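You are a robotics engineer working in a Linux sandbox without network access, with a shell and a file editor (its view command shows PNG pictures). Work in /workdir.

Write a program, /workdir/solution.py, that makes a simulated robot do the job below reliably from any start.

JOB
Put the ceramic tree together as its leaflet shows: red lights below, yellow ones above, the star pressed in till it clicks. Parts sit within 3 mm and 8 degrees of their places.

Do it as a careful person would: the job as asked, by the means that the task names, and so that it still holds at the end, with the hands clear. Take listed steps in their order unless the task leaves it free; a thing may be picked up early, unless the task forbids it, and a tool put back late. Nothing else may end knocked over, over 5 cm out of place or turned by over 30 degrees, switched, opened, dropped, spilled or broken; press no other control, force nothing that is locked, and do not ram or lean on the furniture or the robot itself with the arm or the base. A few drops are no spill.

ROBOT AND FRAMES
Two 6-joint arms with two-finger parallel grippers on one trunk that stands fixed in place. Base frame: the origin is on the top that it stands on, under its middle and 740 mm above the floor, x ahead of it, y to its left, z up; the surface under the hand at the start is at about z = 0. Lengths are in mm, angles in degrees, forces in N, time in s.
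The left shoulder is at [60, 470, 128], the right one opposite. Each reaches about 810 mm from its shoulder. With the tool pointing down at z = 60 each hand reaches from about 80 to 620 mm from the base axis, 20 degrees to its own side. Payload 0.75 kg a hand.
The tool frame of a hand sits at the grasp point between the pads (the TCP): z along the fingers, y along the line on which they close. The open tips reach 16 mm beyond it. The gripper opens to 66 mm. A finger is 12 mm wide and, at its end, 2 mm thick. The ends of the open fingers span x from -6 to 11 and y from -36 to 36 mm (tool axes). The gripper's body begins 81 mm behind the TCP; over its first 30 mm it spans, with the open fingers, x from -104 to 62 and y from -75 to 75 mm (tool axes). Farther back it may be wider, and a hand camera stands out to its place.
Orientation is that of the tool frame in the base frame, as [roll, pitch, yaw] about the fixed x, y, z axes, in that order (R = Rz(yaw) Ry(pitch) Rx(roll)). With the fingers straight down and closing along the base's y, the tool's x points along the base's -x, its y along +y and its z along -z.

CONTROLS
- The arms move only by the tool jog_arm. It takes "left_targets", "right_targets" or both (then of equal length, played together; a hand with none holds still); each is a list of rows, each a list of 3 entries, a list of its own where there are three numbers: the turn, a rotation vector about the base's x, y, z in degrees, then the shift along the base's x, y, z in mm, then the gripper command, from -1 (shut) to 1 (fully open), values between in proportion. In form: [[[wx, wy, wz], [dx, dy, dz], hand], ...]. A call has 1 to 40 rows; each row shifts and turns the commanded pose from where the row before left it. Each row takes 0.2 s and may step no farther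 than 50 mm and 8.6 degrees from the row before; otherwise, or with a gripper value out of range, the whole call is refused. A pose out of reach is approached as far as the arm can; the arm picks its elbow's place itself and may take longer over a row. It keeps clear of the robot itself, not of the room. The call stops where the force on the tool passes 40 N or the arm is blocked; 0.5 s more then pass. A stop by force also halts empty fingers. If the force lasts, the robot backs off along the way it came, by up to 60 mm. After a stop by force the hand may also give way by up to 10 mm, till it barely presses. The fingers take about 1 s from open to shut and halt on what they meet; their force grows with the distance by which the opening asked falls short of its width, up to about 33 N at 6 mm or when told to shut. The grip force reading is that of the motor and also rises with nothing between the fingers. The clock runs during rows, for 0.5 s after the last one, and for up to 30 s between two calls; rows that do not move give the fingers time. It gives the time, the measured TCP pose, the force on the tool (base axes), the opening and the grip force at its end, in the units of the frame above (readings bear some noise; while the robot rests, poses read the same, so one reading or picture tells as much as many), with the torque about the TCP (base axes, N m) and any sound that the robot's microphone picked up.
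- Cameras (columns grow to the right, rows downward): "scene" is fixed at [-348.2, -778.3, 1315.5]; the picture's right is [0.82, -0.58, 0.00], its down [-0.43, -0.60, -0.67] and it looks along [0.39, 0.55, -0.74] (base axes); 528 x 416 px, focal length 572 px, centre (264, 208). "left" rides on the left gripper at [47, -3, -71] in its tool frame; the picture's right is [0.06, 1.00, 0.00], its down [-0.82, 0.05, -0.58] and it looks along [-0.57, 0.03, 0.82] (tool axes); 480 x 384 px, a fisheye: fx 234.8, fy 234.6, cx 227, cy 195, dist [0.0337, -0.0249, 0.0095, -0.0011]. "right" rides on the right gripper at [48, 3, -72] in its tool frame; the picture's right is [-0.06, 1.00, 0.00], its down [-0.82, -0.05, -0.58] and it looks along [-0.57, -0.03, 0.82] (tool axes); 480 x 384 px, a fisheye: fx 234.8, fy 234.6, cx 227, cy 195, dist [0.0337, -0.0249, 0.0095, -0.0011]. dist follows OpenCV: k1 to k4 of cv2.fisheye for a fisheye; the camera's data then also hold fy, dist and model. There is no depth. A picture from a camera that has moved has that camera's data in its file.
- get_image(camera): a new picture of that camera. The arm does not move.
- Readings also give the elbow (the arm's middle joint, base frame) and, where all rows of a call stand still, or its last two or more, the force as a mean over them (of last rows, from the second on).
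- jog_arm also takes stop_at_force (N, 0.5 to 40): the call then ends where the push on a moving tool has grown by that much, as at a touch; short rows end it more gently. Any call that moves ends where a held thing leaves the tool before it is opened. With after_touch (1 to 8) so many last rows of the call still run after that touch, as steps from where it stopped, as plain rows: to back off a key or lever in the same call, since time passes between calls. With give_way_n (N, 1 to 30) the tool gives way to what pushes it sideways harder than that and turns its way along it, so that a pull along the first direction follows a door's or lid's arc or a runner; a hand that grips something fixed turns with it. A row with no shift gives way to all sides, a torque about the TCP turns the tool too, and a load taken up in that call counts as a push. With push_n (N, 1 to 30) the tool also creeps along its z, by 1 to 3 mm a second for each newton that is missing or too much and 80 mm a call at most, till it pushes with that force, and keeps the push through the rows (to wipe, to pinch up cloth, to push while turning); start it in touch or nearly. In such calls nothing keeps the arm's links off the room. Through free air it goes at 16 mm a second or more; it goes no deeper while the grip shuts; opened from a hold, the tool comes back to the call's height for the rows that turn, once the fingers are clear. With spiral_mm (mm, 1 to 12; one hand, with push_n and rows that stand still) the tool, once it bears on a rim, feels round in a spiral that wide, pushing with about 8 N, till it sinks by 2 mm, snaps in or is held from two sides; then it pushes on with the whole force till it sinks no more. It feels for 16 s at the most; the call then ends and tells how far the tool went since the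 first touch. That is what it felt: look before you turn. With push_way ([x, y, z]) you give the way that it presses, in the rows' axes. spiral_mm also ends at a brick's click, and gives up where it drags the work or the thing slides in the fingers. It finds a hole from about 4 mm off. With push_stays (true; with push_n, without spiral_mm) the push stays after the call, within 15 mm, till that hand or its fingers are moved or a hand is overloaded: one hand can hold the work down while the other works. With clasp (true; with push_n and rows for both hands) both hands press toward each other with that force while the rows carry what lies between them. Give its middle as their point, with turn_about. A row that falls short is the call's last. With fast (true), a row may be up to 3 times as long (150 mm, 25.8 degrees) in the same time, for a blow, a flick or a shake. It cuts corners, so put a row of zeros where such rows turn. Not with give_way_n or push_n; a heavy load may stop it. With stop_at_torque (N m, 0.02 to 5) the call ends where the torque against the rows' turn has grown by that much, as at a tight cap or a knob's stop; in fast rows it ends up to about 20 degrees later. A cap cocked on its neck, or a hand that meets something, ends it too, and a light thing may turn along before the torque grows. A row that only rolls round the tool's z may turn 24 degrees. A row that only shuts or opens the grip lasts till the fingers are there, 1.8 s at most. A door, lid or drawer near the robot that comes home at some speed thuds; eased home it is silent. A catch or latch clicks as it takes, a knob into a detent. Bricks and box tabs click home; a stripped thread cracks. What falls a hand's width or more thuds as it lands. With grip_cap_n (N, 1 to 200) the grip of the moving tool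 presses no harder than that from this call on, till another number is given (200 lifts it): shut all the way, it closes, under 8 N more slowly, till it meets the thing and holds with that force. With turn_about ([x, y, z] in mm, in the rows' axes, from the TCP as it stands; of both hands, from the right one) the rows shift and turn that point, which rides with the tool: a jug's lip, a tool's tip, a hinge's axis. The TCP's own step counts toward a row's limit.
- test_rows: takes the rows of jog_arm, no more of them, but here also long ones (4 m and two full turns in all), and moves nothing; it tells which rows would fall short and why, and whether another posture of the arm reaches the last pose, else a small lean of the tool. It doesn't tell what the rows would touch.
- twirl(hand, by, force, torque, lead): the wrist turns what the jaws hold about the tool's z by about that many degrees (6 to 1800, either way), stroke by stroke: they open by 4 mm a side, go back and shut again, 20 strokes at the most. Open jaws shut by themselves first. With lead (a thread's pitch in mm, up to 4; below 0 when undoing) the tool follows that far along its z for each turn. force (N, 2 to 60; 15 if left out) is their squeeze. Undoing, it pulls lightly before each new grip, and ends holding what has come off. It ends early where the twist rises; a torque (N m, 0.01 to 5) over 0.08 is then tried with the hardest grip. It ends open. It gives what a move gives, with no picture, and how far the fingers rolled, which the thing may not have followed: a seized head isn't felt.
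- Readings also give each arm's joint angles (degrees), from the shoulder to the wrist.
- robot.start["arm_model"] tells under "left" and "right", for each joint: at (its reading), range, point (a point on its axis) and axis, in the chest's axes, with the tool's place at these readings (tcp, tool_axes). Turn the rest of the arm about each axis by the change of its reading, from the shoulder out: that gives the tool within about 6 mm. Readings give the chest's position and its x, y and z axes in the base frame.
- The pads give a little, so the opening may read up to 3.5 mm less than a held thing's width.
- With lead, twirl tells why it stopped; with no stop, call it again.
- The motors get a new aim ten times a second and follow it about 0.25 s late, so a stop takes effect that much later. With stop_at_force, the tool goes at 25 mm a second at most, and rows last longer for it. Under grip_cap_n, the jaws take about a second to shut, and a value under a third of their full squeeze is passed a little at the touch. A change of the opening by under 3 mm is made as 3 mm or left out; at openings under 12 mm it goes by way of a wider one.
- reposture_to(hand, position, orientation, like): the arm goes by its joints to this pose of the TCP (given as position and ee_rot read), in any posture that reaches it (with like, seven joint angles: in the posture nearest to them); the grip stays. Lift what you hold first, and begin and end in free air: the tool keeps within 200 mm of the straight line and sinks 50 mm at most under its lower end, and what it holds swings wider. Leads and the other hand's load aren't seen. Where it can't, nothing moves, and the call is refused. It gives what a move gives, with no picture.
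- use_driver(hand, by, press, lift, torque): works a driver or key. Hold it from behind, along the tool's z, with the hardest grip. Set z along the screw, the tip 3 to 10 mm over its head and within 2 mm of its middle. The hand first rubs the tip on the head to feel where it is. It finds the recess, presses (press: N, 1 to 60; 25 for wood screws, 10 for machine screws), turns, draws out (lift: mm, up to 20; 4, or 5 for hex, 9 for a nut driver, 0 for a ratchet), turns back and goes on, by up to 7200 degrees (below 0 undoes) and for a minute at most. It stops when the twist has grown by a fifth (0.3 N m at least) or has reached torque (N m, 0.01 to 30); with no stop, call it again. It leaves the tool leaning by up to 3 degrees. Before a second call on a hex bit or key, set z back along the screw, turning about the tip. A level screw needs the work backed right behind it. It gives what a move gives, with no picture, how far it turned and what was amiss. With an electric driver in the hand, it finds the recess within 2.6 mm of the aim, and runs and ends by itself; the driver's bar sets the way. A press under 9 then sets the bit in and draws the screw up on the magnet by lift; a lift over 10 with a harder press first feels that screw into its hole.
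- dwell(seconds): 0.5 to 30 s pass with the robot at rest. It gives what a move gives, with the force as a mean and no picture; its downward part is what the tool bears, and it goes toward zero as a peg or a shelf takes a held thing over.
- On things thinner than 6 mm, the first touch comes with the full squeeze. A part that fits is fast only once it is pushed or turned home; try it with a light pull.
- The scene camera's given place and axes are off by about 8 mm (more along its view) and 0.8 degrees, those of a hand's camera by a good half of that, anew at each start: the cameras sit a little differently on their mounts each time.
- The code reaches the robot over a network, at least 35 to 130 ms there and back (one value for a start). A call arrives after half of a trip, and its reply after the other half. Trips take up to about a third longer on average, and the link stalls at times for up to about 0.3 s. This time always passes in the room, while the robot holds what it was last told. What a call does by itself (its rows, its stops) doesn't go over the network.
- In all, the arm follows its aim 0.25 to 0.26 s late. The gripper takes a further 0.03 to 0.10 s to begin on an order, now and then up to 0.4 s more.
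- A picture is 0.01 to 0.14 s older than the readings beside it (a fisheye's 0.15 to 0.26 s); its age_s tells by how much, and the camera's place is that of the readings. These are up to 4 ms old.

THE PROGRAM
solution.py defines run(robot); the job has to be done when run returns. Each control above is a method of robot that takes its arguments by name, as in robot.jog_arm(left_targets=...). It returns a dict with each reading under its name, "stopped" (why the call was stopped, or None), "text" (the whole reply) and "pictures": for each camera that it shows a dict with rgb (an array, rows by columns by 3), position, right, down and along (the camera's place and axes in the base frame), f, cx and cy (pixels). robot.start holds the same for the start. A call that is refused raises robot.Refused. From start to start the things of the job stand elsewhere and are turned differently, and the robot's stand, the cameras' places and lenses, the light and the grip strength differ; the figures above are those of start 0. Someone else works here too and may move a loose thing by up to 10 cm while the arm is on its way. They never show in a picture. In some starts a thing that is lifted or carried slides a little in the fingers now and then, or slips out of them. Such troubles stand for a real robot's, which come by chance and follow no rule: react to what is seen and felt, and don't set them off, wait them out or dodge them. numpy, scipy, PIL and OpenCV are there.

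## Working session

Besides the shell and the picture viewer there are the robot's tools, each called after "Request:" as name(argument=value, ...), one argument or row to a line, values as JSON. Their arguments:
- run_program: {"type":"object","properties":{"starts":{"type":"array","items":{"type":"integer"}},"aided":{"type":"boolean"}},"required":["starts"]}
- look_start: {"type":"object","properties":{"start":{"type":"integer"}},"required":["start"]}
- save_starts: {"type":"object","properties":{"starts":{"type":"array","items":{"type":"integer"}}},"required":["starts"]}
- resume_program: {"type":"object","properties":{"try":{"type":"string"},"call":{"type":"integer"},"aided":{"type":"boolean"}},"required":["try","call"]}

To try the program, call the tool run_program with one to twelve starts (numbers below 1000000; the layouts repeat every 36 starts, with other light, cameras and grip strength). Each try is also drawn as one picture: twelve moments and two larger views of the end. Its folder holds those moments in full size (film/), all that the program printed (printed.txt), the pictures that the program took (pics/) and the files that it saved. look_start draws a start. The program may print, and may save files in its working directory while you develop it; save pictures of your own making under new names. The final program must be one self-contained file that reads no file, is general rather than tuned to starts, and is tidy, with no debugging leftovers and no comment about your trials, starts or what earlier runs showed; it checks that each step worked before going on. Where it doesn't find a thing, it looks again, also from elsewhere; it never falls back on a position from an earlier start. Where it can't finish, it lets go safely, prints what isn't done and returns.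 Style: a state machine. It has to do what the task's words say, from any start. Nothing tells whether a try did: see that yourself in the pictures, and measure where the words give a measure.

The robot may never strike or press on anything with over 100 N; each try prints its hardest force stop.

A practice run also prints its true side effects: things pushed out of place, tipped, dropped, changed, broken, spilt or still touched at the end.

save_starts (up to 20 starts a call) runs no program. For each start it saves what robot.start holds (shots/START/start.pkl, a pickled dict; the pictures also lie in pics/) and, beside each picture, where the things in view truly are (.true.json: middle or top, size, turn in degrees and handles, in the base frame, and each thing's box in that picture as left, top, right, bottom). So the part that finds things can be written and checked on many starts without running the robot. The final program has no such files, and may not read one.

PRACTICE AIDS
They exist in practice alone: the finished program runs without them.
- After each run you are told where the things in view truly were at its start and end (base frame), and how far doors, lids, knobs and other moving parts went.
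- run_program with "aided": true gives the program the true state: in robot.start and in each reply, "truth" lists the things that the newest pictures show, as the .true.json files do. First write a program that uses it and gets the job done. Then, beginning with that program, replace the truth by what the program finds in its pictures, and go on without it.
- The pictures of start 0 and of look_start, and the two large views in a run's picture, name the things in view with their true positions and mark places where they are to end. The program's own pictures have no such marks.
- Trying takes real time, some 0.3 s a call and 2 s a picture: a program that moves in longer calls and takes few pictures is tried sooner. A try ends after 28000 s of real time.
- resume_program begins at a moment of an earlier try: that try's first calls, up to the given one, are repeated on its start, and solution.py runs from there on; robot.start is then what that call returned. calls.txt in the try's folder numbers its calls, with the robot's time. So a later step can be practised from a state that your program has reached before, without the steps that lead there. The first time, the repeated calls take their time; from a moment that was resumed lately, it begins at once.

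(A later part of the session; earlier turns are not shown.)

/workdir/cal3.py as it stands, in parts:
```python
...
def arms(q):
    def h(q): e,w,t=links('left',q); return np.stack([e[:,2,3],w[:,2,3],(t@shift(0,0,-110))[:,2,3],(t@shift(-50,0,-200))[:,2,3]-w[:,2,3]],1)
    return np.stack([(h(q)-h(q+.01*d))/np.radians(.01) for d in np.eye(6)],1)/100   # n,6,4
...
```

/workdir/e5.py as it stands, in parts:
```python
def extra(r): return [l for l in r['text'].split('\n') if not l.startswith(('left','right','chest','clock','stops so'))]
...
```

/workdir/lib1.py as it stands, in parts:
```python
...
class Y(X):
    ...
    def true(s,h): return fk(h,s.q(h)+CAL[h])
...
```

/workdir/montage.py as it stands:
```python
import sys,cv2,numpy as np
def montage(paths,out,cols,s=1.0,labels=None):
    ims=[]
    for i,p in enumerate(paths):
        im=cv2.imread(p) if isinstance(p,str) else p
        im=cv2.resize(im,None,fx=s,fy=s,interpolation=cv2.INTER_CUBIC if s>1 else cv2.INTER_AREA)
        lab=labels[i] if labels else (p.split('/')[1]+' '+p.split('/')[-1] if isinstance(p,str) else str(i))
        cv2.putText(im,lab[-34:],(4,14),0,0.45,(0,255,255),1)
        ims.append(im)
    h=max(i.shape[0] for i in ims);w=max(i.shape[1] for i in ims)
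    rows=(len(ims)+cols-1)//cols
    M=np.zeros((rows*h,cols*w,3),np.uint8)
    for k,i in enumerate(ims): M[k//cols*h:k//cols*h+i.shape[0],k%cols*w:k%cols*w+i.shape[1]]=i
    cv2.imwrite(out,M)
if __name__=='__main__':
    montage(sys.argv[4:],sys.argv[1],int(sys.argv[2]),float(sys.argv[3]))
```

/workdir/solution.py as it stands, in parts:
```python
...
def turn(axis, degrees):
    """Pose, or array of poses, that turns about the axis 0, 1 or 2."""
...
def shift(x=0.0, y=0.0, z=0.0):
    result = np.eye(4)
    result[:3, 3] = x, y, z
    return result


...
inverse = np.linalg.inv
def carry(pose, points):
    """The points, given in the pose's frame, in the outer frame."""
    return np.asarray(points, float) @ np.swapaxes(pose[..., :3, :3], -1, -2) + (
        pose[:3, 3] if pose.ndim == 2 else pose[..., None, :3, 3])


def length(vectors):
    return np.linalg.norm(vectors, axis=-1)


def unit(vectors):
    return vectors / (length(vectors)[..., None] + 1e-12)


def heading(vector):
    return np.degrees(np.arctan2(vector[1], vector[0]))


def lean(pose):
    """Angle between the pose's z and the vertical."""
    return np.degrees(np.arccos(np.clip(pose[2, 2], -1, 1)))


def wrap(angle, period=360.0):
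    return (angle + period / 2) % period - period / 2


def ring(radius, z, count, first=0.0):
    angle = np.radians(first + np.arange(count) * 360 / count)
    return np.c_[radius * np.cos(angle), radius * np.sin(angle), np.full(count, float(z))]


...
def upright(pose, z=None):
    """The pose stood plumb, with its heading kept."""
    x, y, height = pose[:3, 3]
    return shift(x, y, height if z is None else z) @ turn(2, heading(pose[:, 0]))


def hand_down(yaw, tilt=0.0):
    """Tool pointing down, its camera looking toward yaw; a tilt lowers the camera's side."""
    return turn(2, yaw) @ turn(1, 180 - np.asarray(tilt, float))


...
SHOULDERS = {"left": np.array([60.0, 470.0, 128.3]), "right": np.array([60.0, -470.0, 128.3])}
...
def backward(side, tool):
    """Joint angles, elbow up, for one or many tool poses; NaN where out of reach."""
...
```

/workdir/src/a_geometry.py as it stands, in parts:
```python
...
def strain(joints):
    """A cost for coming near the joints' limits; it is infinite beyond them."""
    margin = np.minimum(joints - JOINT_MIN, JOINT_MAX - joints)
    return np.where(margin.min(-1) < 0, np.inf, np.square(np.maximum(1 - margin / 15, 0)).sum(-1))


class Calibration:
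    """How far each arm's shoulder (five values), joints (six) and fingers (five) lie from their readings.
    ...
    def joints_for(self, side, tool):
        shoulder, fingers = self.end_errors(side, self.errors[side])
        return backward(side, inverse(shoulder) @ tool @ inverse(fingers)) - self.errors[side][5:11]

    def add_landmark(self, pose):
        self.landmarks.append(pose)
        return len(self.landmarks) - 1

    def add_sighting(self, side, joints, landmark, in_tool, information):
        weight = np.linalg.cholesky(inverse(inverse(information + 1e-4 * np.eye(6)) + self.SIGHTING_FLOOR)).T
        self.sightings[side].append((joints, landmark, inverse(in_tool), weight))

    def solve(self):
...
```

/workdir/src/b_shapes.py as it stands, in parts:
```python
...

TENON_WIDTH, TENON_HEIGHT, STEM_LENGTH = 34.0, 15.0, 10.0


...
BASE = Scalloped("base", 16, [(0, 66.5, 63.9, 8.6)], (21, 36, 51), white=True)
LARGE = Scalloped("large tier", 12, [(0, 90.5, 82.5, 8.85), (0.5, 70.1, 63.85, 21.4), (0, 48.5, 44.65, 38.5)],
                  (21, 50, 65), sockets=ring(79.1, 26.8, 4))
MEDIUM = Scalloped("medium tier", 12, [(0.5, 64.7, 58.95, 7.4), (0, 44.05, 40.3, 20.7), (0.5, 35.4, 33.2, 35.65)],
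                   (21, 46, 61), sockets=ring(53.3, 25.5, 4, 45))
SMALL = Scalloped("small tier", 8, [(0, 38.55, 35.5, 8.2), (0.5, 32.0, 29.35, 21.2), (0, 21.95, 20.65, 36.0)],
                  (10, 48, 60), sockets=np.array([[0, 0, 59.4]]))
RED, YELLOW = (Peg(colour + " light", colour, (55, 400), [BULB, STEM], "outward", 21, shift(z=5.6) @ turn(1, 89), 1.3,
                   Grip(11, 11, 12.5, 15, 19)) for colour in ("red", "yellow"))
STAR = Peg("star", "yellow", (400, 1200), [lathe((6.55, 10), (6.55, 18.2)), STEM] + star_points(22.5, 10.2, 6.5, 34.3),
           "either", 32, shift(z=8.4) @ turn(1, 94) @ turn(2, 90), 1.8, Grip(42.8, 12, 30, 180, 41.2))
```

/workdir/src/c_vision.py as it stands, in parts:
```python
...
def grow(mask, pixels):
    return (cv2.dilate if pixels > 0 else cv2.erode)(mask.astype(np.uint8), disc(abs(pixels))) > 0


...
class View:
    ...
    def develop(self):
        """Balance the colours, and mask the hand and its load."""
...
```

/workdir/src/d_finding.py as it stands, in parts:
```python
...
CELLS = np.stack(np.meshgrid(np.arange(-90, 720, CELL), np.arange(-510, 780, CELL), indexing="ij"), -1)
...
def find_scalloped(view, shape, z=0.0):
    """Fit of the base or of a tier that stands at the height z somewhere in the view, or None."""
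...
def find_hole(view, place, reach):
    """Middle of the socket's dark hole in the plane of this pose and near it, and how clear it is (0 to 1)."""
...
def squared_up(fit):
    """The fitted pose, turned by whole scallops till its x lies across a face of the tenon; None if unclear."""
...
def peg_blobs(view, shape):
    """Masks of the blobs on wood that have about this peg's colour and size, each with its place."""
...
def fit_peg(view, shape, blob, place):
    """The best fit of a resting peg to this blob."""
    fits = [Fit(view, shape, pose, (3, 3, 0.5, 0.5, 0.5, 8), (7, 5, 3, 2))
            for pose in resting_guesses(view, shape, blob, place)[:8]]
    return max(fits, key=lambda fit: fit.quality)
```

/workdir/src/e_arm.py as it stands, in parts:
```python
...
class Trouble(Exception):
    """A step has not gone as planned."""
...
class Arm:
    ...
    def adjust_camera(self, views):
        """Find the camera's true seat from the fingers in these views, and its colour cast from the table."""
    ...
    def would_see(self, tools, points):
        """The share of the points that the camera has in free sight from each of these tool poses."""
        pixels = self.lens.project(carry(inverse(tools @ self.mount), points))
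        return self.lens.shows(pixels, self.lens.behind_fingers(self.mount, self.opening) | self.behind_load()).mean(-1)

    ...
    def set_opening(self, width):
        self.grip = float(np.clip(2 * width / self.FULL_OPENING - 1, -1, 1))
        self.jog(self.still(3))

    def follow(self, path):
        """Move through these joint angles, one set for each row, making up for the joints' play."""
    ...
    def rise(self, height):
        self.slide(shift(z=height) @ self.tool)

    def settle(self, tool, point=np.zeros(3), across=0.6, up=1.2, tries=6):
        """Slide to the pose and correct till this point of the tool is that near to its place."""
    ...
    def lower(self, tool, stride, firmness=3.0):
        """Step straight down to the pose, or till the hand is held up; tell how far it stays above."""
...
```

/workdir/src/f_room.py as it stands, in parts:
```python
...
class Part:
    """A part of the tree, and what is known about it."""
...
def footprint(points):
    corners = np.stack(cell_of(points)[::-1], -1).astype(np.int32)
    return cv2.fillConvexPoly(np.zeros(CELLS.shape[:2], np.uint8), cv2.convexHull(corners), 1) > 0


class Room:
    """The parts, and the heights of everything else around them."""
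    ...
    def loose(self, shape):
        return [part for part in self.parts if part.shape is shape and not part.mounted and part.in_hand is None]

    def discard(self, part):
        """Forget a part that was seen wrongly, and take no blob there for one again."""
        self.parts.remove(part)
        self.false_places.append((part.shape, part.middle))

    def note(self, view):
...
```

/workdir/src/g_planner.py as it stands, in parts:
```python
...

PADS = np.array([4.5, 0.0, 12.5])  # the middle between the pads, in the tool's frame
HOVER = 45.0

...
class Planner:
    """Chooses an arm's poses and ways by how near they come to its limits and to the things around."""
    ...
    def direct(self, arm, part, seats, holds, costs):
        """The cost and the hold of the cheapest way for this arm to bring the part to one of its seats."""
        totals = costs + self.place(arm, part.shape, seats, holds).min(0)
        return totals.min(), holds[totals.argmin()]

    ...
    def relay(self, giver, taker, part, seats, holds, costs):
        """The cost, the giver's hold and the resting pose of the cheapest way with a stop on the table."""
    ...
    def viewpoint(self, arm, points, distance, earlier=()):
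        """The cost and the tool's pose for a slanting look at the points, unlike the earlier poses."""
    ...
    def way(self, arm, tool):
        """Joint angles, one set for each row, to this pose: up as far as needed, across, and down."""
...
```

```bash
cd /workdir; cat > src/h_job.py <<'EOF'


# --------------------------------------------------------------------------------------- job

class Step:
    """One place of the tree: which shape goes there, on which carrier, and where in the carrier's frame."""

    def __init__(self, shape, carrier, socket=None):
        self.shape, self.carrier, self.socket = shape, carrier, socket
        self.seat = shift(z=carrier.platform) if socket is None else shift(*socket) @ shift(z=-STEM_LENGTH)
        self.part, self.troubles = None, 0


def leaflet_steps():
    return [Step(LARGE, BASE), *(Step(RED, LARGE, socket) for socket in LARGE.sockets),
            Step(MEDIUM, LARGE), *(Step(YELLOW, MEDIUM, socket) for socket in MEDIUM.sockets),
            Step(SMALL, MEDIUM), Step(STAR, SMALL, SMALL.sockets[0])]


class Plan(NamedTuple):
    cost: float
    arm: Arm
    part: Part
    hold: np.ndarray


class Builder:
    """The state machine. Every state is a method that returns the next state."""

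    PARKING = {"left": (300, 500, 310), "right": (300, -500, 310)}
    SURVEY = {"right": [(300, -120, 280, 135, 5), (280, -130, 290, 0, 8), (370, -130, 290, 0, 30), (300, -40, 270, 65, 22)],
              "left": [(280, 170, 290, 0, 8), (370, 170, 290, 0, 30), (310, 130, 280, -125, 10),
                       (340, 330, 280, -165, 0), (280, 470, 290, 0, 8), (370, 470, 290, 0, 30)]}
    MOST_TROUBLES = 12

    def __init__(self, robot):
        self.robot, self.calibration, self.room = robot, Calibration(), Room()
        self.arms = {side: Arm(robot, side, self.calibration) for side in SHOULDERS}
        self.steps = leaflet_steps()
        self.arm, self.step, self.plan, self.first_view = None, self.steps[0], None, None

    def run(self):
        state = self.survey
        while state:
            try:
                state = state()
            except (Trouble, self.robot.Refused) as trouble:
                print(f"{self.step.shape.name}: {trouble}")
                state = self.recover

    # ----- states

    def survey(self):
        """Look over the table with both hands, calibrate them, and note the parts and the clutter."""
        views = []
        for side in ("left", "right"):
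            arm, own = self.use(self.arms[side]), []
            for x, y, z, yaw, tilt in self.SURVEY[side]:
                self.travel(shift(x, y, z) @ hand_down(yaw, tilt))
                own.append(arm.look())
            arm.adjust_camera(own)
            views += own
        for shape, pose in calibrate(self.calibration, views).items():
            self.room.parts.append(Part(shape, pose))
        for view in views:
            self.room.note(view)
        return self.choose

    def choose(self):
        """Take up the first open step, and choose the part and the arm for it."""
        step = next((step for step in self.steps if step.part is None), None)
        if step is None:
            return self.finish
        self.step = step
        if self.carrier is None or not self.room.loose(step.shape):
            return self.search
        if not self.carrier.squared:
            self.use(self.arms["left"])
            self.locate(self.carrier)
        self.plan = min(map(self.plan_for, self.room.loose(step.shape)), key=lambda plan: plan.cost)
        if self.plan.arm is None:
            raise Trouble("no hand can bring it to its place")
        return self.inspect

    def search(self):
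        """Look round the table from near by, till the missing part turns up."""
        shape = self.step.carrier if self.carrier is None else self.step.shape
        places = [np.array([x, y, 15.0]) for x in (130, 300, 470) for y in range(-220, 700, 170)]
        self.room.false_places.clear()
        while places:
            places.sort(key=lambda place: -length(place - self.arm.tool[:3, 3]))
            place = places.pop()
            self.use(self.arms["left" if place[1] > -100 else "right"])
            distance = 260 + 20 * (self.step.troubles % 4)
            self.travel(Planner(self.room).viewpoint(self.arm, place[None], distance)[1])
            view = self.look()
            fit = find_scalloped(view, shape) if isinstance(shape, Scalloped) else None
            if fit:
                self.room.parts.append(Part(shape, upright(fit.pose, 0)))
            if fit or self.room.loose(shape):
                return self.choose
        self.step.troubles += 3
        raise Trouble(f"found no {shape.name}")

    def inspect(self):
        """Measure the chosen part from near by, and plan anew with what was seen."""
        arm, part = self.use(self.plan.arm), self.plan.part
        self.first_view = self.locate(part)
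        self.plan = self.plan_for(part)
        return self.grasp if self.plan.arm is arm else self.choose

    def grasp(self):
        arm, part, grip = self.arm, self.plan.part, self.step.shape.grip
        self.travel(shift(z=HOVER) @ part.pose @ self.plan.hold)
        if not self.confirm(part, [self.first_view, self.look()]):
            raise Trouble("it is no longer where it was")
        tool = part.pose @ self.plan.hold
        arm.set_opening(grip.width + grip.spare)
        arm.settle(shift(z=32) @ tool, PADS, across=1.2, up=3)
        arm.settle(shift(z=6) @ tool, PADS, across=0.8, up=3, tries=2)
        if arm.lower(tool, 6) > 3:
            raise Trouble("the fingers met something on the way down")
        arm.set_opening(0)
        if not -4 < arm.opening - grip.width < 2.5:
            raise Trouble(f"the fingers closed to {arm.opening:.0f} mm")
        in_hand = inverse(arm.tool) @ part.pose
        part.in_hand = shift(y=-carry(in_hand, part.shape.middle)[1]) @ in_hand
        arm.load = part
        arm.rise(HOVER)
        self.look()
        return self.deliver

    def deliver(self):
        """Decide whether the held part goes to the tree or to a stop on the table."""
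        plan = self.plan_for(self.arm.load)
        if plan.part is None:
            return self.set_down
        return self.stack if self.step.socket is None else self.insert

    def set_down(self):
        arm, part = self.arm, self.arm.load
        planner, held = Planner(self.room), (inverse(part.in_hand)[None], np.zeros(1))
        _, _, rest = min((planner.relay(arm, taker, part, self.seats(), *held) for taker in self.arms.values()),
                         key=lambda option: option[0])
        if rest is None:
            raise Trouble("there is no room to set it down")
        self.travel(shift(z=HOVER) @ rest @ inverse(part.in_hand))
        self.look()
        tool = rest @ inverse(part.in_hand)
        arm.settle(shift(z=6) @ tool, part.in_hand[:3, 3], across=1.5, up=2)
        arm.lower(shift(z=-7) @ tool, 2, firmness=2)
        self.let_go()
        part.pose, part.seen_from = shift(z=rest[2, 3] - part.pose[2, 3]) @ part.pose, 0.0
        return self.choose

    def stack(self):
        """Lower the held tier on to its carrier's tenon."""
        arm, part = self.arm, self.arm.load
        self.locate(self.carrier)
        for _ in range(1 if part.shape.square else 2):
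            seat = self.best_seat()
            self.travel(shift(z=HOVER) @ seat @ inverse(part.in_hand))
            self.look()
            tool = seat @ inverse(part.in_hand)
            arm.settle(shift(z=TENON_HEIGHT + 6) @ tool, part.in_hand[:3, 3], across=0.5, up=2)
            above = arm.lower(shift(z=-8) @ tool, 3.5) - 8
            if abs(above) < 3.5:
                self.let_go()
                return self.check
            arm.rise(HOVER - above)
            if not part.shape.square:
                self.step.seat = self.step.seat @ turn(2, 45)
        raise Trouble(f"it came to rest {above:.0f} mm above its seat")

    def insert(self):
        """Put the held peg's stem into its socket."""
        arm, part, carrier = self.arm, self.arm.load, self.carrier
        self.travel(shift(z=HOVER + STEM_LENGTH) @ self.best_seat() @ inverse(part.in_hand))
        if not self.confirm(carrier, [self.look()]):
            self.locate(carrier)
            return self.deliver
        seat = self.aim_at_socket(self.best_seat())
        before, tool = carrier.pose, seat @ inverse(part.in_hand)
        arm.settle(shift(z=STEM_LENGTH + 3.5) @ tool, part.in_hand[:3, 3], across=0.35, up=1.5)
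        above = arm.lower(shift(z=STEM_LENGTH - 4.5) @ tool, 8)
        view = self.look()
        tipped = Fit(view, carrier.shape, before, (1, 1, 1, 3, 3, 1)).pose
        sunk = (carry(before, self.step.socket) - carry(tipped, self.step.socket))[2]
        if above > 2.5 or sunk > 1.8:
            raise Trouble("the stem missed the socket")
        arm.lower(shift(z=1) @ tool, 5)
        self.let_go()
        return self.check

    def check(self):
        """See that the part stays in its seat."""
        part = self.plan.part
        self.step.part, part.mounted, part.squared = part, True, True
        self.confirm(part, [self.look()], alone=True)
        return self.choose

    def recover(self):
        """Get the hand clear, find out whether it still holds its part, and go on from there."""
        self.step.troubles += 1
        arm = self.arm
        if self.plan and self.plan.part:
            self.plan.part.failures += 1
        try:
            if arm.load and arm.opening < arm.load.shape.grip.width - 5:
                print(f"the {arm.load.shape.name} has slipped out of the fingers")
                self.room.parts.remove(arm.load)
                arm.load = None
            if arm.load is None and arm.grip < 0.99:
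                arm.set_opening(self.step.shape.grip.width + self.step.shape.grip.spare)
            arm.rise(np.clip(300 - arm.tool[2, 3], 0, 30))
            if arm.load is None:
                arm.set_opening(Arm.FULL_OPENING)
        except (Trouble, self.robot.Refused) as trouble:
            print(f"while backing off: {trouble}")
        if self.step.troubles > self.MOST_TROUBLES:
            return None
        return self.deliver if arm.load else self.choose

    def finish(self):
        self.park(self.arm)
        print("The tree is put together.")

    # ----- what the states share

    @property
    def carrier(self):
        return self.room.part(self.step.carrier)

    def seats(self):
        """The poses that the step's part may have on the tree."""
        turns = np.arange(0, 360, 15 if self.step.shape in (RED, YELLOW) else 90)
        return self.carrier.pose @ self.step.seat @ turn(2, turns)

    def best_seat(self):
        arm, seats = self.arm, self.seats()
        tools = seats @ inverse(arm.load.in_hand)
        costs = Planner(self.room).place(arm, arm.load.shape, seats, inverse(arm.load.in_hand)[None])[:, 0]
        if not np.isfinite(costs).any():
            raise Trouble("its place is out of reach")
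        return seats[np.argmin(costs + np.abs(arm.joints_for(tools) - arm.joints).max(1) / 200)]

    def plan_for(self, part):
        """The cheapest way to bring the part to the tree."""
        planner, seats = Planner(self.room, without=part), self.seats()
        if part.in_hand is None:
            picks = {arm: planner.pick(arm, part) for arm in self.arms.values()}
            picks = {arm: pick for arm, pick in picks.items() if len(pick[0])}
        else:
            picks = {self.arm: (inverse(part.in_hand)[None], np.zeros(1))}
        plans = [Plan(np.inf, None, None, None)]
        for arm, pick in picks.items():
            cost, hold = planner.direct(arm, part, seats, *pick)
            plans.append(Plan(cost + part.failures, arm, part, hold))
        if min(plan.cost for plan in plans) > planner.RELAY_COST + 1 + part.failures:
            for arm, pick in picks.items():
                for taker in self.arms.values():
                    cost, hold, _ = planner.relay(arm, taker, part, seats, *pick)
                    plans.append(Plan(cost + part.failures, arm, part if part.in_hand is None else None, hold))
        return min(plans, key=lambda plan: plan.cost)

    def use(self, arm):
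        """Go on with this arm, once the other is out of its way."""
        if arm is not self.arm:
            self.park(next(other for other in self.arms.values() if other is not arm))
        self.arm = arm
        return arm

    def park(self, arm):
        self.arm = arm
        self.travel(shift(*self.PARKING[arm.side]) @ hand_down(0, 8))

    def travel(self, tool):
        self.arm.follow(Planner(self.room).way(self.arm, tool))

    def let_go(self):
        arm, part = self.arm, self.arm.load
        part.pose, part.in_hand, arm.load = arm.tool @ part.in_hand, None, None
        arm.set_opening(part.shape.grip.width + part.shape.grip.spare)
        arm.rise(HOVER)
        arm.set_opening(Arm.FULL_OPENING)

    def look(self):
        """Take a picture; measure the load in it, and note what it shows of the table."""
        view, load = self.arm.look(), self.arm.load
        if load:
            if self.arm.opening < load.shape.grip.width - 5:
                raise Trouble("the hand is empty")
            load.in_hand = fit_load(view, load.shape, load.in_hand)
            view.develop()
        self.room.note(view)
        return view

    def move(self, part, pose, alone=False):
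        """Take note of a part's new pose; the whole tree goes with a mounted part."""
        change = pose @ inverse(part.pose)
        for other in self.room.parts:
            if other is part or part.mounted and other.mounted and not alone:
                other.pose = change @ other.pose
        part.seen_from = 0.0

    def confirm(self, part, views, alone=False):
        """Measure the part anew; tell whether it is still about where it was."""
        fit = refit(views, part.shape, part.pose) if part in self.room.parts else None
        if fit:
            self.move(part, fit.pose, alone)
        return fit is not None

    def locate(self, part):
        """Look at the part, from new sides if need be, till its pose is certain; return that view."""
        shape, earlier = part.shape, []
        for attempt in range(5):
            points = carry(part.pose, np.concatenate(shape.pieces[:2])[::4])
            distance = (150 + shape.radius) * (1 + 0.15 * attempt)
            earlier.append(Planner(self.room).viewpoint(self.arm, points, distance, earlier)[1])
            self.travel(earlier[-1])
            view = self.look()
            if part not in self.room.parts:
                raise Trouble(f"the {shape.name} is no longer where it was")
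            fit = refit([view], shape, part.pose)
            if fit is None:
                fit = find_again(view, shape, part.pose)
                part.squared &= fit is None or (part.mounted and shape is not BASE)
            if fit:
                square = fit.pose if part.squared or isinstance(shape, Peg) else squared_up(fit)
                self.move(part, fit.pose if square is None else square)
                if square is not None:
                    part.squared = True
                    return view
        if not part.mounted:
            self.room.discard(part)
        raise Trouble(f"cannot make out the {shape.name}")

    def aim_at_socket(self, seat):
        """Hover where the camera sees the socket's hole, and return the seat as measured there."""
        arm, part, carrier = self.arm, self.arm.load, self.carrier
        rim = carry(seat, ring(4.5, STEM_LENGTH, 16))
        ahead = unit((rim.mean(0) - carry(seat @ inverse(part.in_hand), arm.mount[:3, 3]))[:2])
        hovers = np.array([shift(*ahead * forth, STEM_LENGTH + up) @ seat @ inverse(part.in_hand)
                           for up, forth in ((14, 0), (14, 4), (16, 8), (22, 12), (16, -12), (22, -18))])
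        arm.settle(hovers[arm.would_see(hovers, rim).argmax()], across=1.5, up=2)
        view, in_carrier = self.look(), inverse(carrier.pose) @ seat
        self.confirm(carrier, [view])
        hole, contrast = find_hole(view, carrier.pose @ shift(*self.step.socket), 3)
        seat = carrier.pose @ in_carrier
        if contrast < 0.3:
            raise Trouble("cannot make out the socket")
        return shift(*hole - carry(carrier.pose, self.step.socket)) @ seat


def run(robot):
    Builder(robot).run()
EOF
cat >> src/d_finding.py <<'EOF'


def convincing(fit):
    return fit.quality > (0.65 if fit.shape is STAR else 0.72)


def refit(views, shape, pose):
    """Fit of a part that is still within a few millimetres of this pose, or None."""
    if isinstance(shape, Scalloped):
        fit = Fit(views[-1], shape, pose, (4, 4, 2, 0.5, 0.5, 4), (8, 5, 3, 2))
    else:
        if len(views) > 1:
            raised = Fit(views, shape, pose, (3, 3, 5, 0.5, 0.5, 6), (9, 6, 4, 2)).pose
            pose = raised if raised[2, 3] - pose[2, 3] > 3 else pose
        fit = Fit(views[-1], shape, pose, (2, 2, 0.3, 0.5, 0.5, 6), (8, 5, 3, 2))
    return fit if convincing(fit) else None


def find_again(view, shape, pose):
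    """Fit of a part that has been moved from this pose, turned as little from it as its shape allows; or None."""
    if isinstance(shape, Peg):
        fits = [fit_peg(view, shape, blob, place) for blob, place in peg_blobs(view, shape)
                if length(place - carry(pose, shape.middle)) < 25]
        return max(filter(convincing, fits), key=lambda fit: fit.quality, default=None)
    fit = find_scalloped(view, shape, pose[2, 3])
    return fit and refit([view], shape, upright(turned_like(fit, pose), pose[2, 3]))


def turned_like(fit, pose):
    """The fitted pose, turned by whole scallops to head most nearly as this pose does."""
    gap = heading(pose[:, 0]) - heading(fit.pose[:, 0])
    return fit.pose @ turn(2, gap - wrap(gap, 360 / fit.shape.count))


def fit_load(view, shape, in_hand):
    """The held part's pose in the tool's frame, which is near this one unless it has slid."""
    fit = Fit(view, shape, in_hand, (1.5, 0.5, 1.5, 1, 3, 1.5), (8, 5, 3, 2), True)
    if not convincing(fit):
        slid = [shift(*PADS + (x, 0, z)) @ turn(1, angle) @ shift(*-PADS) @ in_hand
                for x in (-4, 0, 4) for z in (0, 4) for angle in (-16, -8, 0, 8, 16)]
        fits = [Fit(view, shape, guess, (3, 0.5, 3, 1, 6, 1.5), (9, 6, 3, 2), True) for guess in slid]
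        fit = max([fit] + fits, key=lambda fit: fit.quality)
    return fit.pose if fit.quality > 0.5 else in_hand


def calibrate(calibration, views):
    """Calibrate the arms on the base and the tiers that these views show; return the poses of those."""
    landmarks, used = [], set()
    for view in views * 2:
        for shape in (BASE, LARGE, MEDIUM, SMALL):
            fit = None if (view, shape) in used else find_scalloped(view, shape)
            if fit is None:
                continue
            used.add((view, shape))
            middle = shift(*shape.middle)
            known = [index for other, index in landmarks if other is shape
                     and length((calibration.landmarks[index] - fit.pose)[:2, 3]) < 45]
            index = known[-1] if known else calibration.add_landmark(upright(fit.pose, 0) @ middle)
            landmarks.append((shape, index))
            fit = Fit(view, shape, turned_like(fit, calibration.landmarks[index]), (9, 9, 9, 5, 5, 5), (3, 2))
            calibration.add_sighting(view.arm.side, view.joints, index, view.arm.mount @ fit.in_camera @ middle,
                                     fit.information)
            calibration.solve()
    return {shape: upright(calibration.landmarks[index], 0) for shape, index in sorted(landmarks, key=landmarks.count)}
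EOF
python3 - <<'EOF'
p='/workdir/src/g_planner.py'; s=open(p).read()
l="PADS = np.array([4.5, 0.0, 12.5])  # the middle between the pads, in the tool's frame\n"
open(p,'w').write(s.replace(l,''))
p='/workdir/src/b_shapes.py'; s=open(p).read()
open(p,'w').write(s.replace("34.0, 15.0, 10.0\n","34.0, 15.0, 10.0\n"+l))
EOF
cat > rec.py <<'EOF'


# ---- development only
import pickle, time, traceback
class Rec:
    def __init__(s, robot):
        s.robot, s.start, s.Refused, s.log = robot, robot.start, robot.Refused, []
    def __getattr__(s, name):
        def call(**kw):
            try: r = getattr(s.robot, name)(**kw)
            except s.robot.Refused as e:
                s.log.append((name, kw, str(e))); raise
            r2 = dict(r)
            if r.get('pictures'):
                r2['pictures'] = {k: dict(p, rgb=cv2.imencode('.png', np.asarray(p['rgb']))[1]) for k, p in r['pictures'].items()}
            s.log.append((name, kw, r2)); return r
        return call
def traced(builder, rec):
    for name in STATES:
        def wrap_(f, name=name):
            def g():
                t = time.process_time(); r = None
                try:
                    r = f(); return r
                finally:
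                    arm = builder.arm
                    TRACE.append(f'{len(rec.log):4d} {name:9s} {builder.step.shape.name:12s} {arm.side} cpu {time.process_time()-t:.1f} cost {builder.plan.cost if builder.plan else 0:.1f} at {np.round(arm.tool[:3,3])} ' + ' '.join(NOTES)); NOTES.clear()
            return g
        if hasattr(builder, name): setattr(builder, name, wrap_(getattr(builder, name)))
STATES = 'survey choose search inspect grasp deliver set_down stack insert press check recover finish review give_up'.split()
TRACE, NOTES = [], []
def run(robot):
    rec = Rec(robot); b = globals().get('Dev', Builder)(rec); traced(b, rec)
    try: b.run()
    except Exception: traceback.print_exc(); print(traceback.format_exc()[-1500:])
    finally:
        pickle.dump((rec.start, rec.log), open('rec.pkl', 'wb')); open('trace.txt', 'w').write('\n'.join(TRACE) + '\n')
EOF
cat > mk.sh <<'EOF'
#!/bin/bash
# mk.sh [extra.py]: development build
cd /workdir; cat src/[a-h]_*.py rec.py $1 > solution.py; python3 -m py_compile solution.py
EOF
cat > plan36.py <<'EOF'
from dev import *
import json,time
SH={'tree base':BASE,'large tree tier':LARGE,'medium tree tier':MEDIUM,'small tree tier':SMALL,'red peg light':RED,'yellow peg light':YELLOW,'star':STAR}
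class R:
    Refused=ValueError
def things(s):
    T={}
    for f in glob.glob(f'shots/{s}/pics/*.true.json'):
        for t in json.load(open(f))['things']: T[t['name'],tuple(t['centre'])]=t
    return list(T.values())
def build(s,rng):
    r=R(); r.start=pickle.load(open(f'shots/{s}/start.pkl','rb')); b=Builder(r); room=b.room; room.bare[:]=True
    x=CELLS[...,0]; foot=max(478,max(t['centre'][0]+t['size'][0]/2+8 for t in things(s) if t['name'] in SH)); room.bare[x>foot]=False; room.bare[x<-40]=False
    for t in things(s):
        c=t['centre']; n=t['name']
        if n in SH:
            sh=SH[n]
            if sh is STAR or t['tilt']>45: p=turn(2,rng.uniform(0,360))@sh.lying; p=shift(*(c-carry(p,sh.middle))[:2])@p
            else: p=shift(c[0],c[1],0)@turn(2,t['yaw'])
            room.parts.append(Part(sh,p)); room.parts[-1].squared=True
        elif 'leaflet' not in n:
            a,bb=t['size'][:2]; P=carry(shift(*c)@turn(2,t['yaw']),[(i*a/2,j*bb/2,0) for i in(-1,1) for j in(-1,1)]); f=grow(footprint(P),2); room.bare[f]=False
            if t['size'][2]<30: room.timber[f]=True
    return b
if __name__=='__main__':
  for s in map(int,sys.argv[1:]):
    b=build(s,np.random.default_rng(s)); out=[]; t0=time.time()
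    for st in b.steps:
        b.step=st; L=b.room.loose(st.shape)
        if not L: out.append('-'); continue
        for hop in range(3):
            pl=min(map(b.plan_for,b.room.loose(st.shape)),key=lambda p:p.cost)
            if pl.arm is None: out.append(st.shape.name[0]+':INF'); pl=Plan(0,None,L[0],None); break
            b.arm=pl.arm; part=pl.part; tilt=180-lean(part.pose@pl.hold); part.in_hand=inverse(pl.hold); b.arm.load=part; p2=b.plan_for(part)
            if p2.part is None:
                P=Planner(b.room); held=(pl.hold[None],np.zeros(1))
                _,_,rest=min((P.relay(b.arm,tk,part,b.seats(),*held) for tk in b.arms.values()),key=lambda o:o[0]); part.pose=rest
                out.append(f'[{pl.arm.side[0]}{tilt:.0f}/{pl.cost:.0f}]')
            else: out.append(f'{st.shape.name[0]}{"R" if pl.arm.side=="right" else ""}{tilt:.0f}'+(f'/{pl.cost:.0f}' if pl.cost>2.5 else '')); seat=b.best_seat()
            part.in_hand=None; b.arm.load=None
            if p2.part: break
        pl.part.pose=b.seats()[0]; pl.part.mounted=True
    print(s,' '.join(out),f'{time.time()-t0:.0f}s',flush=True)
EOF
python3 -c "
from dev import *
for side,L in Builder.SURVEY.items():
    for x,y,z,a,t in L+[(*Builder.PARKING[side],0,8)]: q=backward(side,shift(x,y,z)@hand_down(a,t)); print(side,q.round(),strain(q))
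"; export OMP_NUM_THREADS=1; python3 plan36.py 0 5
```

```text
right [ 53.  14.  62.   5. 104. -81.] 0.0
right [ 61.   8.  69.  -7. 100.  59.] 0.0
right [ 58.   8.  73. -25.  83.  58.] 0.0
right [60. 12. 69.  2. 77. -5.] 0.0
right [ -8. -25.  99.   1.  98.  -8.] 0.0
left [-57.   0.  78.   7.  97. -56.] 0.0
left [-55.   2.  81.  25.  80. -56.] 0.0
left [-49.  12.  65. -10. 100.  74.] 0.0
left [-27.  -8.  89.  -0.  99. 138.] 0.0
left [  0. -30. 107.   0.  96.   0.] 0.0
left [  0. -28. 110.   0.  68.   0.] 0.0
left [  8. -25.  99.  -1.  98.   8.] 0.0
0 l0 r0 r0 r40/3 r12/3 m25 y25 y12/4 y25/4 y25/9 s0 sR15 5s
5 l0 r12 r12 r0/4 - mR40 y25/4 y25/4 y25/3 yR25/6 s0 sR15 4s
```

```bash
cd /workdir; export OMP_NUM_THREADS=1; (python3 plan36.py $(seq 0 17) > tmp/p1.txt 2>&1 &  python3 plan36.py $(seq 18 35) > tmp/p2.txt 2>&1; wait); cat tmp/p1.txt tmp/p2.txt
```

```text
0 l0 r0 r0 r40/3 r12/3 m25 y25 y12/4 y25/4 y25/9 s0 sR15 5s
1 l0 r12 r0 r12/6 r40/4 m12 y12/4 y25/4 y12/3 y25/4 s0 sR15 3s
2 l0 r0 r25 r12 - m0 y12/4 y25/4 y25/4 y25/3 s0 s30 2s
3 l0 r12 r25/3 r12/4 rR25/5 m40 yR40/3 y25 y25/5 y25/30 s0 sR30 7s
4 l0 r0 r12 r25/3 r40/4 m0 y25 y40/6 y40/5 y12/6 s0 [r0/5] s30 5s
5 l0 r12 r12 r0/4 - mR40 y25/4 y25/4 y25/3 yR25/6 s0 sR15 4s
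6 l0 r0 r0 r0 r12/3 m0 y25/3 y12/4 y12/4 - s0 [l50/6] s30 3s
7 l0 r12 r40/3 r12/4 [r0/6] r0 m25 y0/4 y25/4 y25/4 y25 s0 [l15/6] s30 4s
8 l0 r0 r12 r40/3 r12/16 m25 y0/4 y25 y40/3 yR40/7 s0 sR30 6s
9 l0 r0 r0 r25 r12 mR40 y12/6 y12/6 y40/66 - s0 sR15/8 6s
10 l0 r25/3 r0 r40/4 r12/3 m25 y12/3 y25/5 y25/3 y40/3 s12 sR30 4s
11 l0 r25 r12 r0/3 r25/3 m0 y12/4 y25/4 y12/5 y40/5 s0 sR15 4s
12 l0 r0 r0 r40/3 r12 m12 y12/3 y12/4 y40/5 y40/5 s0 s15 4s
13 l0 r0 r12 r12 r25 m25 y0/4 y40/4 y40/4 [r0/8] y25/3 s0 s30 5s
14 l0 r12 r12 r25/3 rR25/4 mR12 yR25 y25/3 y25/5 y25/5 s0 [r15/7] s30 5s
15 l0 r12 r12 r0 r12/3 m12 y25/4 y12 y12/5 y25/4 s0 s30 2s
16 l0 r0 r12 r40 r0/3 m0 y25/4 y25/4 y25/6 - s0 sR30 4s
17 l0 r12 - - - m0 y0/4 y25 y25/6 - s0 s15 2s
18 l0 r12 r0 r25/3 - m0 y12/4 y25 y25/3 - s0 s30 1s
19 l0 r25 [r0/6] r12 [r0/6] r0 - m25 y25/3 y25/5 y40/5 [r0/8] y12/3 s0 s30 8s
20 l12 r0 r12 r12/3 r12/7 m0 y25 y25 y25/10 - s0 s30 4s
21 l0 r12 r0 r12 rR0/3 m12 y25/4 y25/4 y25/4 yR12/5 s0 sR15/16 5s
22 l0 r0 r12 r12 r25/9 mR40 y25/3 yR25 y12/7 - s0 s15 6s
23 l0 r0 r0/3 r40/3 r0/3 m40 y12 y25/4 y25/3 yR25 s0 s40 3s
24 l0 r25/3 r0 r40/4 [r0/6] r0 m25 y0/3 y25/4 y0/4 - s0 s15/3 4s
25 l0 r12 r12 r12 r12 m0 y12/5 y25/3 y25/5 y25/4 s0 s30 4s
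26 l0 rR0 r0 r0 rR12 mR25 y12/4 y12/5 y25/3 y25/22 s0 s15 4s
27 l0 r0 r25 r0 rR25/6 mR25 y12/5 y25 y25/4 y25/4 s0 sR0/7 4s
28 l0 r25/3 r12/3 rR40/3 [r0/6] r12 m12 y25 y25/4 y12/5 y25/3 s0 sR15 4s
29 l12 r12 r12 r12 r12/4 m0 y25/3 y25 y12/4 y25/4 s0 [r0/5] s30 4s
30 l0 r12 r12 r25/3 r12/4 m12 y12/5 y25/4 y25/4 y40/5 s0 s30 5s
31 l0 r12 r0 r0 r25/6 m0 y12/4 y12/4 y25 y25/5 s0 s15 3s
32 l0 r12 r25/5 rR12 r25/4 m25 y0/5 y25/4 y25 y25/3 s0 s30 4s
33 l0 r12 r40/3 r12/5 [l0/16] r50/8 m12 y25 y25 y25/7 - s0 sR15 6s
34 l0 r12 r12 [r12/8] r0 - mR40 yR30/4 y25/3 y40/5 yR25 s0 sR30 4s
35 l0 r0 r12/3 [r0/6] r0 r40/8 mR40 y12 y12 y40/4 yR25 s0 s30/6 7s
```

```bash
cd /workdir; ./mk.sh
```

```text
(no output)
```

Request:
run_program(
  starts=[25],
  aided=true,
)

```text
start 25: the program ran to its end; ended at 923 s after 514 calls; force stops 0; side effects: none; picture: runs/017_start25/film.png
truly, at the start (base frame, mm): tree base middle [262.0, 217.0, 26.0], turned -100.0 degrees; large tree tier middle [308.0, 564.0, 33.0], turned 97.0 degrees; red peg light middle [190.0, 387.0, 19.0], turned -90.0 degrees; red peg light middle [335.0, 19.0, 19.0], turned -21.0 degrees; red peg light middle [318.0, -52.0, 19.0], turned 114.0 degrees; red peg light middle [407.0, -7.0, 19.0], turned 124.0 degrees; medium tree tier middle [433.0, 100.0, 31.0], turned 101.0 degrees; yellow peg light middle [303.0, 76.0, 19.0], turned -78.0 degrees; yellow peg light middle [101.0, -48.0, 19.0], turned 44.0 degrees; yellow peg light middle [370.0, 239.0, 19.0], turned 22.0 degrees; yellow peg light middle [261.0, -102.0, 19.0], turned 167.0 degrees; small tree tier middle [454.0, 347.0, 30.0], turned 174.0 degrees; star middle [128.0, -132.0, 6.0], turned 141.0 degrees; peg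 block middle [240.0, 25.0, 8.0], turned -90.0 degrees; tree leaflet middle [624.0, 230.0, 133.0], turned -90.0 degrees; long brown ray middle [329.0, -216.0, 14.0], turned 90.0 degrees
truly, at the end (base frame, mm): large tree tier middle [262.0, 217.0, 69.0], turned 80.0 degrees; red peg light middle [247.0, 139.0, 72.0], turned 28.0 degrees; red peg light middle [339.0, 203.0, 72.0], turned -34.0 degrees; red peg light middle [276.0, 294.0, 72.0], turned -157.0 degrees; red peg light middle [183.0, 231.0, 72.0], turned 119.0 degrees; medium tree tier middle [262.0, 217.0, 117.0], turned 170.0 degrees; yellow peg light middle [218.0, 187.0, 122.0], turned -40.0 degrees; yellow peg light middle [193.0, 470.0, 6.0], turned -102.0 degrees; yellow peg light middle [305.0, 246.0, 122.0], turned 24.0 degrees; yellow peg light middle [292.0, 173.0, 122.0], turned -148.0 degrees; small tree tier middle [262.0, 217.0, 162.0], turned 80.0 degrees; star middle [262.0, 217.0, 212.0], turned 79.0 degrees; clock back middle [315.0, -480.0, 28.0], turned -90.0 degrees; clock dial middle [395.0, -715.0, 7.0], turned -115.0 degrees; clock leaflet middle [624.0, -510.0, 133.0], turned -90.0 degrees; short teal ray middle [282.0, -230.0, 14.0], turned 88.0 degrees
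red light: the stem missed the socket
red light: the stem missed the socket
yellow light: the stem missed the socket
The tree is put together.
```

```bash
cd /workdir; cut -c1-110 runs/017_start25/trace.txt
```

```text
  23 survey    large tier   right cpu 7.2 cost 0.0 at [301. -39. 273.] 
  26 choose    large tier   left cpu 0.2 cost 0.0 at [252. 293. 106.] 
  28 inspect   large tier   left cpu 0.3 cost 0.0 at [239. 562. 144.] 
  38 grasp     large tier   left cpu 0.2 cost 0.0 at [308. 558. 107.] 
  38 deliver   large tier   left cpu 0.0 cost 0.0 at [308. 558. 107.] 
  59 stack     large tier   left cpu 0.4 cost 0.0 at [262. 217. 144.] 
  60 check     large tier   left cpu 0.1 cost 0.0 at [262. 217. 144.] 
  60 choose    red light    left cpu 0.3 cost 1.9 at [262. 217. 144.] 
  62 inspect   red light    left cpu 0.5 cost 1.9 at [331.  57.  65.] 
  73 grasp     red light    left cpu 0.3 cost 1.9 at [343.  20.  63.] 
  73 deliver   red light    left cpu 0.0 cost 1.9 at [343.  20.  63.] 
  88 insert    red light    left cpu 0.4 cost 1.9 at [348. 200. 119.] 
  89 check     red light    left cpu 0.1 cost 1.9 at [348. 200. 119.] 
  89 choose    red light    left cpu 0.2 cost 2.0 at [348. 200. 119.] 
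  91 inspect   red light    left cpu 0.3 cost 2.0 at [237. 432.  65.] 
 102 grasp     red light    left cpu 0.2 cost 2.0 at [193. 386.  69.] 
 102 deliver   red light    left cpu 0.3 cost 2.0 at [193. 386.  69.] 
 111 set_down  red light    left cpu 0.4 cost 2.0 at [115. 112.  69.] 
 111 choose    red light    left cpu 0.2 cost 1.9 at [115. 112.  69.] 
 113 inspect   red light    left cpu 0.3 cost 1.9 at [ 93. 146.  68.] 
 123 grasp     red light    left cpu 0.2 cost 1.9 at [108. 118.  68.] 
 123 deliver   red light    left cpu 0.0 cost 1.9 at [108. 118.  68.] 
 138 insert    red light    left cpu 0.3 cost 1.9 at [278. 300.  81.] 
 139 recover   red light    left cpu 0.0 cost 1.9 at [276. 300. 110.] 
 139 deliver   red light    left cpu 0.0 cost 1.9 at [276. 300. 110.] 
 153 insert    red light    left cpu 0.3 cost 1.9 at [279. 300.  86.] 
 154 recover   red light    left cpu 0.0 cost 1.9 at [278. 300. 115.] 
 154 deliver   red light    left cpu 0.3 cost 1.9 at [278. 300. 115.] 
 167 set_down  red light    left cpu 0.4 cost 1.9 at [106.  86.  68.] 
 167 choose    red light    left cpu 0.2 cost 1.9 at [106.  86.  68.] 
 169 inspect   red light    left cpu 0.2 cost 1.9 at [357.  -4.  56.] 
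 182 grasp     red light    left cpu 0.3 cost 1.9 at [322. -56.  75.] 
 182 deliver   red light    left cpu 0.0 cost 1.9 at [322. -56.  75.] 
 198 insert    red light    left cpu 0.4 cost 1.9 at [274. 303. 125.] 
 199 check     red light    left cpu 0.1 cost 1.9 at [274. 303. 125.] 
 199 choose    red light    left cpu 0.1 cost 2.2 at [274. 303. 125.] 
 201 inspect   red light    left cpu 0.2 cost 2.2 at [369.  -6.  53.] 
 215 grasp     red light    left cpu 0.2 cost 2.2 at [407.  -5.  61.] 
 215 deliver   red light    left cpu 0.3 cost 2.2 at [407.  -5.  61.] 
 225 set_down  red light    left cpu 0.4 cost 2.2 at [382. 433.  70.] 
 225 choose    red light    left cpu 0.2 cost 2.1 at [382. 433.  70.] 
 227 inspect   red light    left cpu 0.2 cost 2.1 at [364. 469.  67.] 
 237 grasp     red light    left cpu 0.2 cost 2.1 at [379. 431.  72.] 
 237 deliver   red light    left cpu 0.0 cost 2.1 at [379. 431.  72.] 
 249 insert    red light    left cpu 0.4 cost 2.1 at [178. 232. 120.] 
 250 check     red light    left cpu 0.1 cost 2.1 at [178. 232. 120.] 
 250 choose    red light    left cpu 0.1 cost 4.0 at [178. 232. 120.] 
 252 inspect   red light    left cpu 0.3 cost 4.0 at [148.  92.  66.] 
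 262 grasp     red light    left cpu 0.2 cost 4.0 at [106.  86.  70.] 
 262 deliver   red light    left cpu 0.0 cost 4.0 at [106.  86.  70.] 
 273 insert    red light    left cpu 0.5 cost 4.0 at [248. 134. 122.] 
 274 check     red light    left cpu 0.1 cost 4.0 at [248. 134. 122.] 
 274 choose    medium tier  left cpu 0.0 cost 0.0 at [248. 134. 122.] 
 276 inspect   medium tier  left cpu 0.2 cost 0.0 at [422. 172. 105.] 
 287 grasp     medium tier  left cpu 0.2 cost 0.0 at [438. 101.  96.] 
 287 deliver   medium tier  left cpu 0.0 cost 0.0 at [438. 101.  96.] 
 303 stack     medium tier  left cpu 0.4 cost 0.0 at [264. 219. 192.] 
 304 check     medium tier  left cpu 0.1 cost 0.0 at [264. 219. 192.] 
 304 choose    yellow light left cpu 0.8 cost 2.4 at [264. 219. 192.] 
 306 inspect   yellow light left cpu 0.4 cost 2.4 at [ 127. -102.   52.] 
 322 grasp     yellow light left cpu 0.3 cost 2.4 at [106. -48.  65.] 
 322 deliver   yellow light left cpu 0.0 cost 2.4 at [106. -48.  65.] 
 342 insert    yellow light left cpu 0.5 cost 2.4 at [235. 261. 171.] 
 343 check     yellow light left cpu 0.1 cost 2.4 at [235. 261. 171.] 
 343 choose    yellow light left cpu 1.5 cost 4.3 at [235. 261. 171.] 
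 345 inspect   yellow light left cpu 0.2 cost 4.7 at [252.  44.  53.] 
 360 grasp     yellow light left cpu 0.2 cost 4.7 at [302.  78.  65.] 
 360 deliver   yellow light left cpu 0.3 cost 4.7 at [302.  78.  65.] 
 379 insert    yellow light left cpu 0.4 cost 4.7 at [219. 185. 173.] 
 380 check     yellow light left cpu 0.1 cost 4.7 at [219. 185. 173.] 
 380 choose    yellow light left cpu 1.9 cost 5.5 at [219. 185. 173.] 
 382 inspect   yellow light left cpu 0.8 cost 5.5 at [267. -62.  52.] 
 393 grasp     yellow light left cpu 0.2 cost 5.5 at [ 261. -102.   64.] 
 393 deliver   yellow light left cpu 0.3 cost 5.5 at [ 261. -102.   64.] 
 408 insert    yellow light left cpu 0.4 cost 5.5 at [297. 170. 140.] 
 409 recover   yellow light left cpu 0.0 cost 5.5 at [297. 170. 169.] 
 409 deliver   yellow light left cpu 0.3 cost 5.5 at [297. 170. 169.] 
 420 insert    yellow light left cpu 0.4 cost 5.5 at [294. 171. 172.] 
 421 check     yellow light left cpu 0.1 cost 5.5 at [294. 171. 172.] 
 421 choose    yellow light left cpu 1.2 cost 4.4 at [294. 171. 172.] 
 423 inspect   yellow light left cpu 0.2 cost 4.6 at [401. 277.  85.] 
 433 grasp     yellow light left cpu 0.2 cost 4.6 at [374. 242.  69.] 
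 433 deliver   yellow light left cpu 0.0 cost 4.6 at [374. 242.  69.] 
 446 insert    yellow light left cpu 0.4 cost 4.6 at [310. 248. 174.] 
 447 check     yellow light left cpu 0.1 cost 4.6 at [310. 248. 174.] 
 447 choose    small tier   left cpu 0.0 cost 0.0 at [310. 248. 174.] 
 449 inspect   small tier   left cpu 0.2 cost 0.0 at [463. 386. 100.] 
 463 grasp     small tier   left cpu 0.3 cost 0.0 at [456. 352. 102.] 
 463 deliver   small tier   left cpu 0.0 cost 0.0 at [456. 352. 102.] 
 480 stack     small tier   left cpu 0.4 cost 0.0 at [267. 215. 237.] 
 481 check     small tier   left cpu 0.1 cost 0.0 at [267. 215. 237.] 
 481 choose    star         left cpu 0.0 cost 3.1 at [267. 215. 237.] 
 484 inspect   star         right cpu 0.5 cost 3.9 at [ 192. -153.   65.] 
 484 choose    star         right cpu 0.0 cost 3.9 at [ 192. -153.   65.] 
 488 inspect   star         left cpu 0.3 cost 4.9 at [ 110. -100.   61.] 
 499 grasp     star         left cpu 0.3 cost 4.9 at [ 139. -119.   52.] 
 499 deliver   star         left cpu 0.0 cost 4.9 at [ 139. -119.   52.] 
 511 insert    star         left cpu 0.4 cost 4.9 at [251. 221. 265.] 
 512 check     star         left cpu 0.1 cost 4.9 at [251. 221. 265.] 
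 512 choose    star         left cpu 0.0 cost 4.9 at [251. 221. 265.] 
 514 finish    star         left cpu 0.1 cost 4.9 at [299. 499. 313.] 
```

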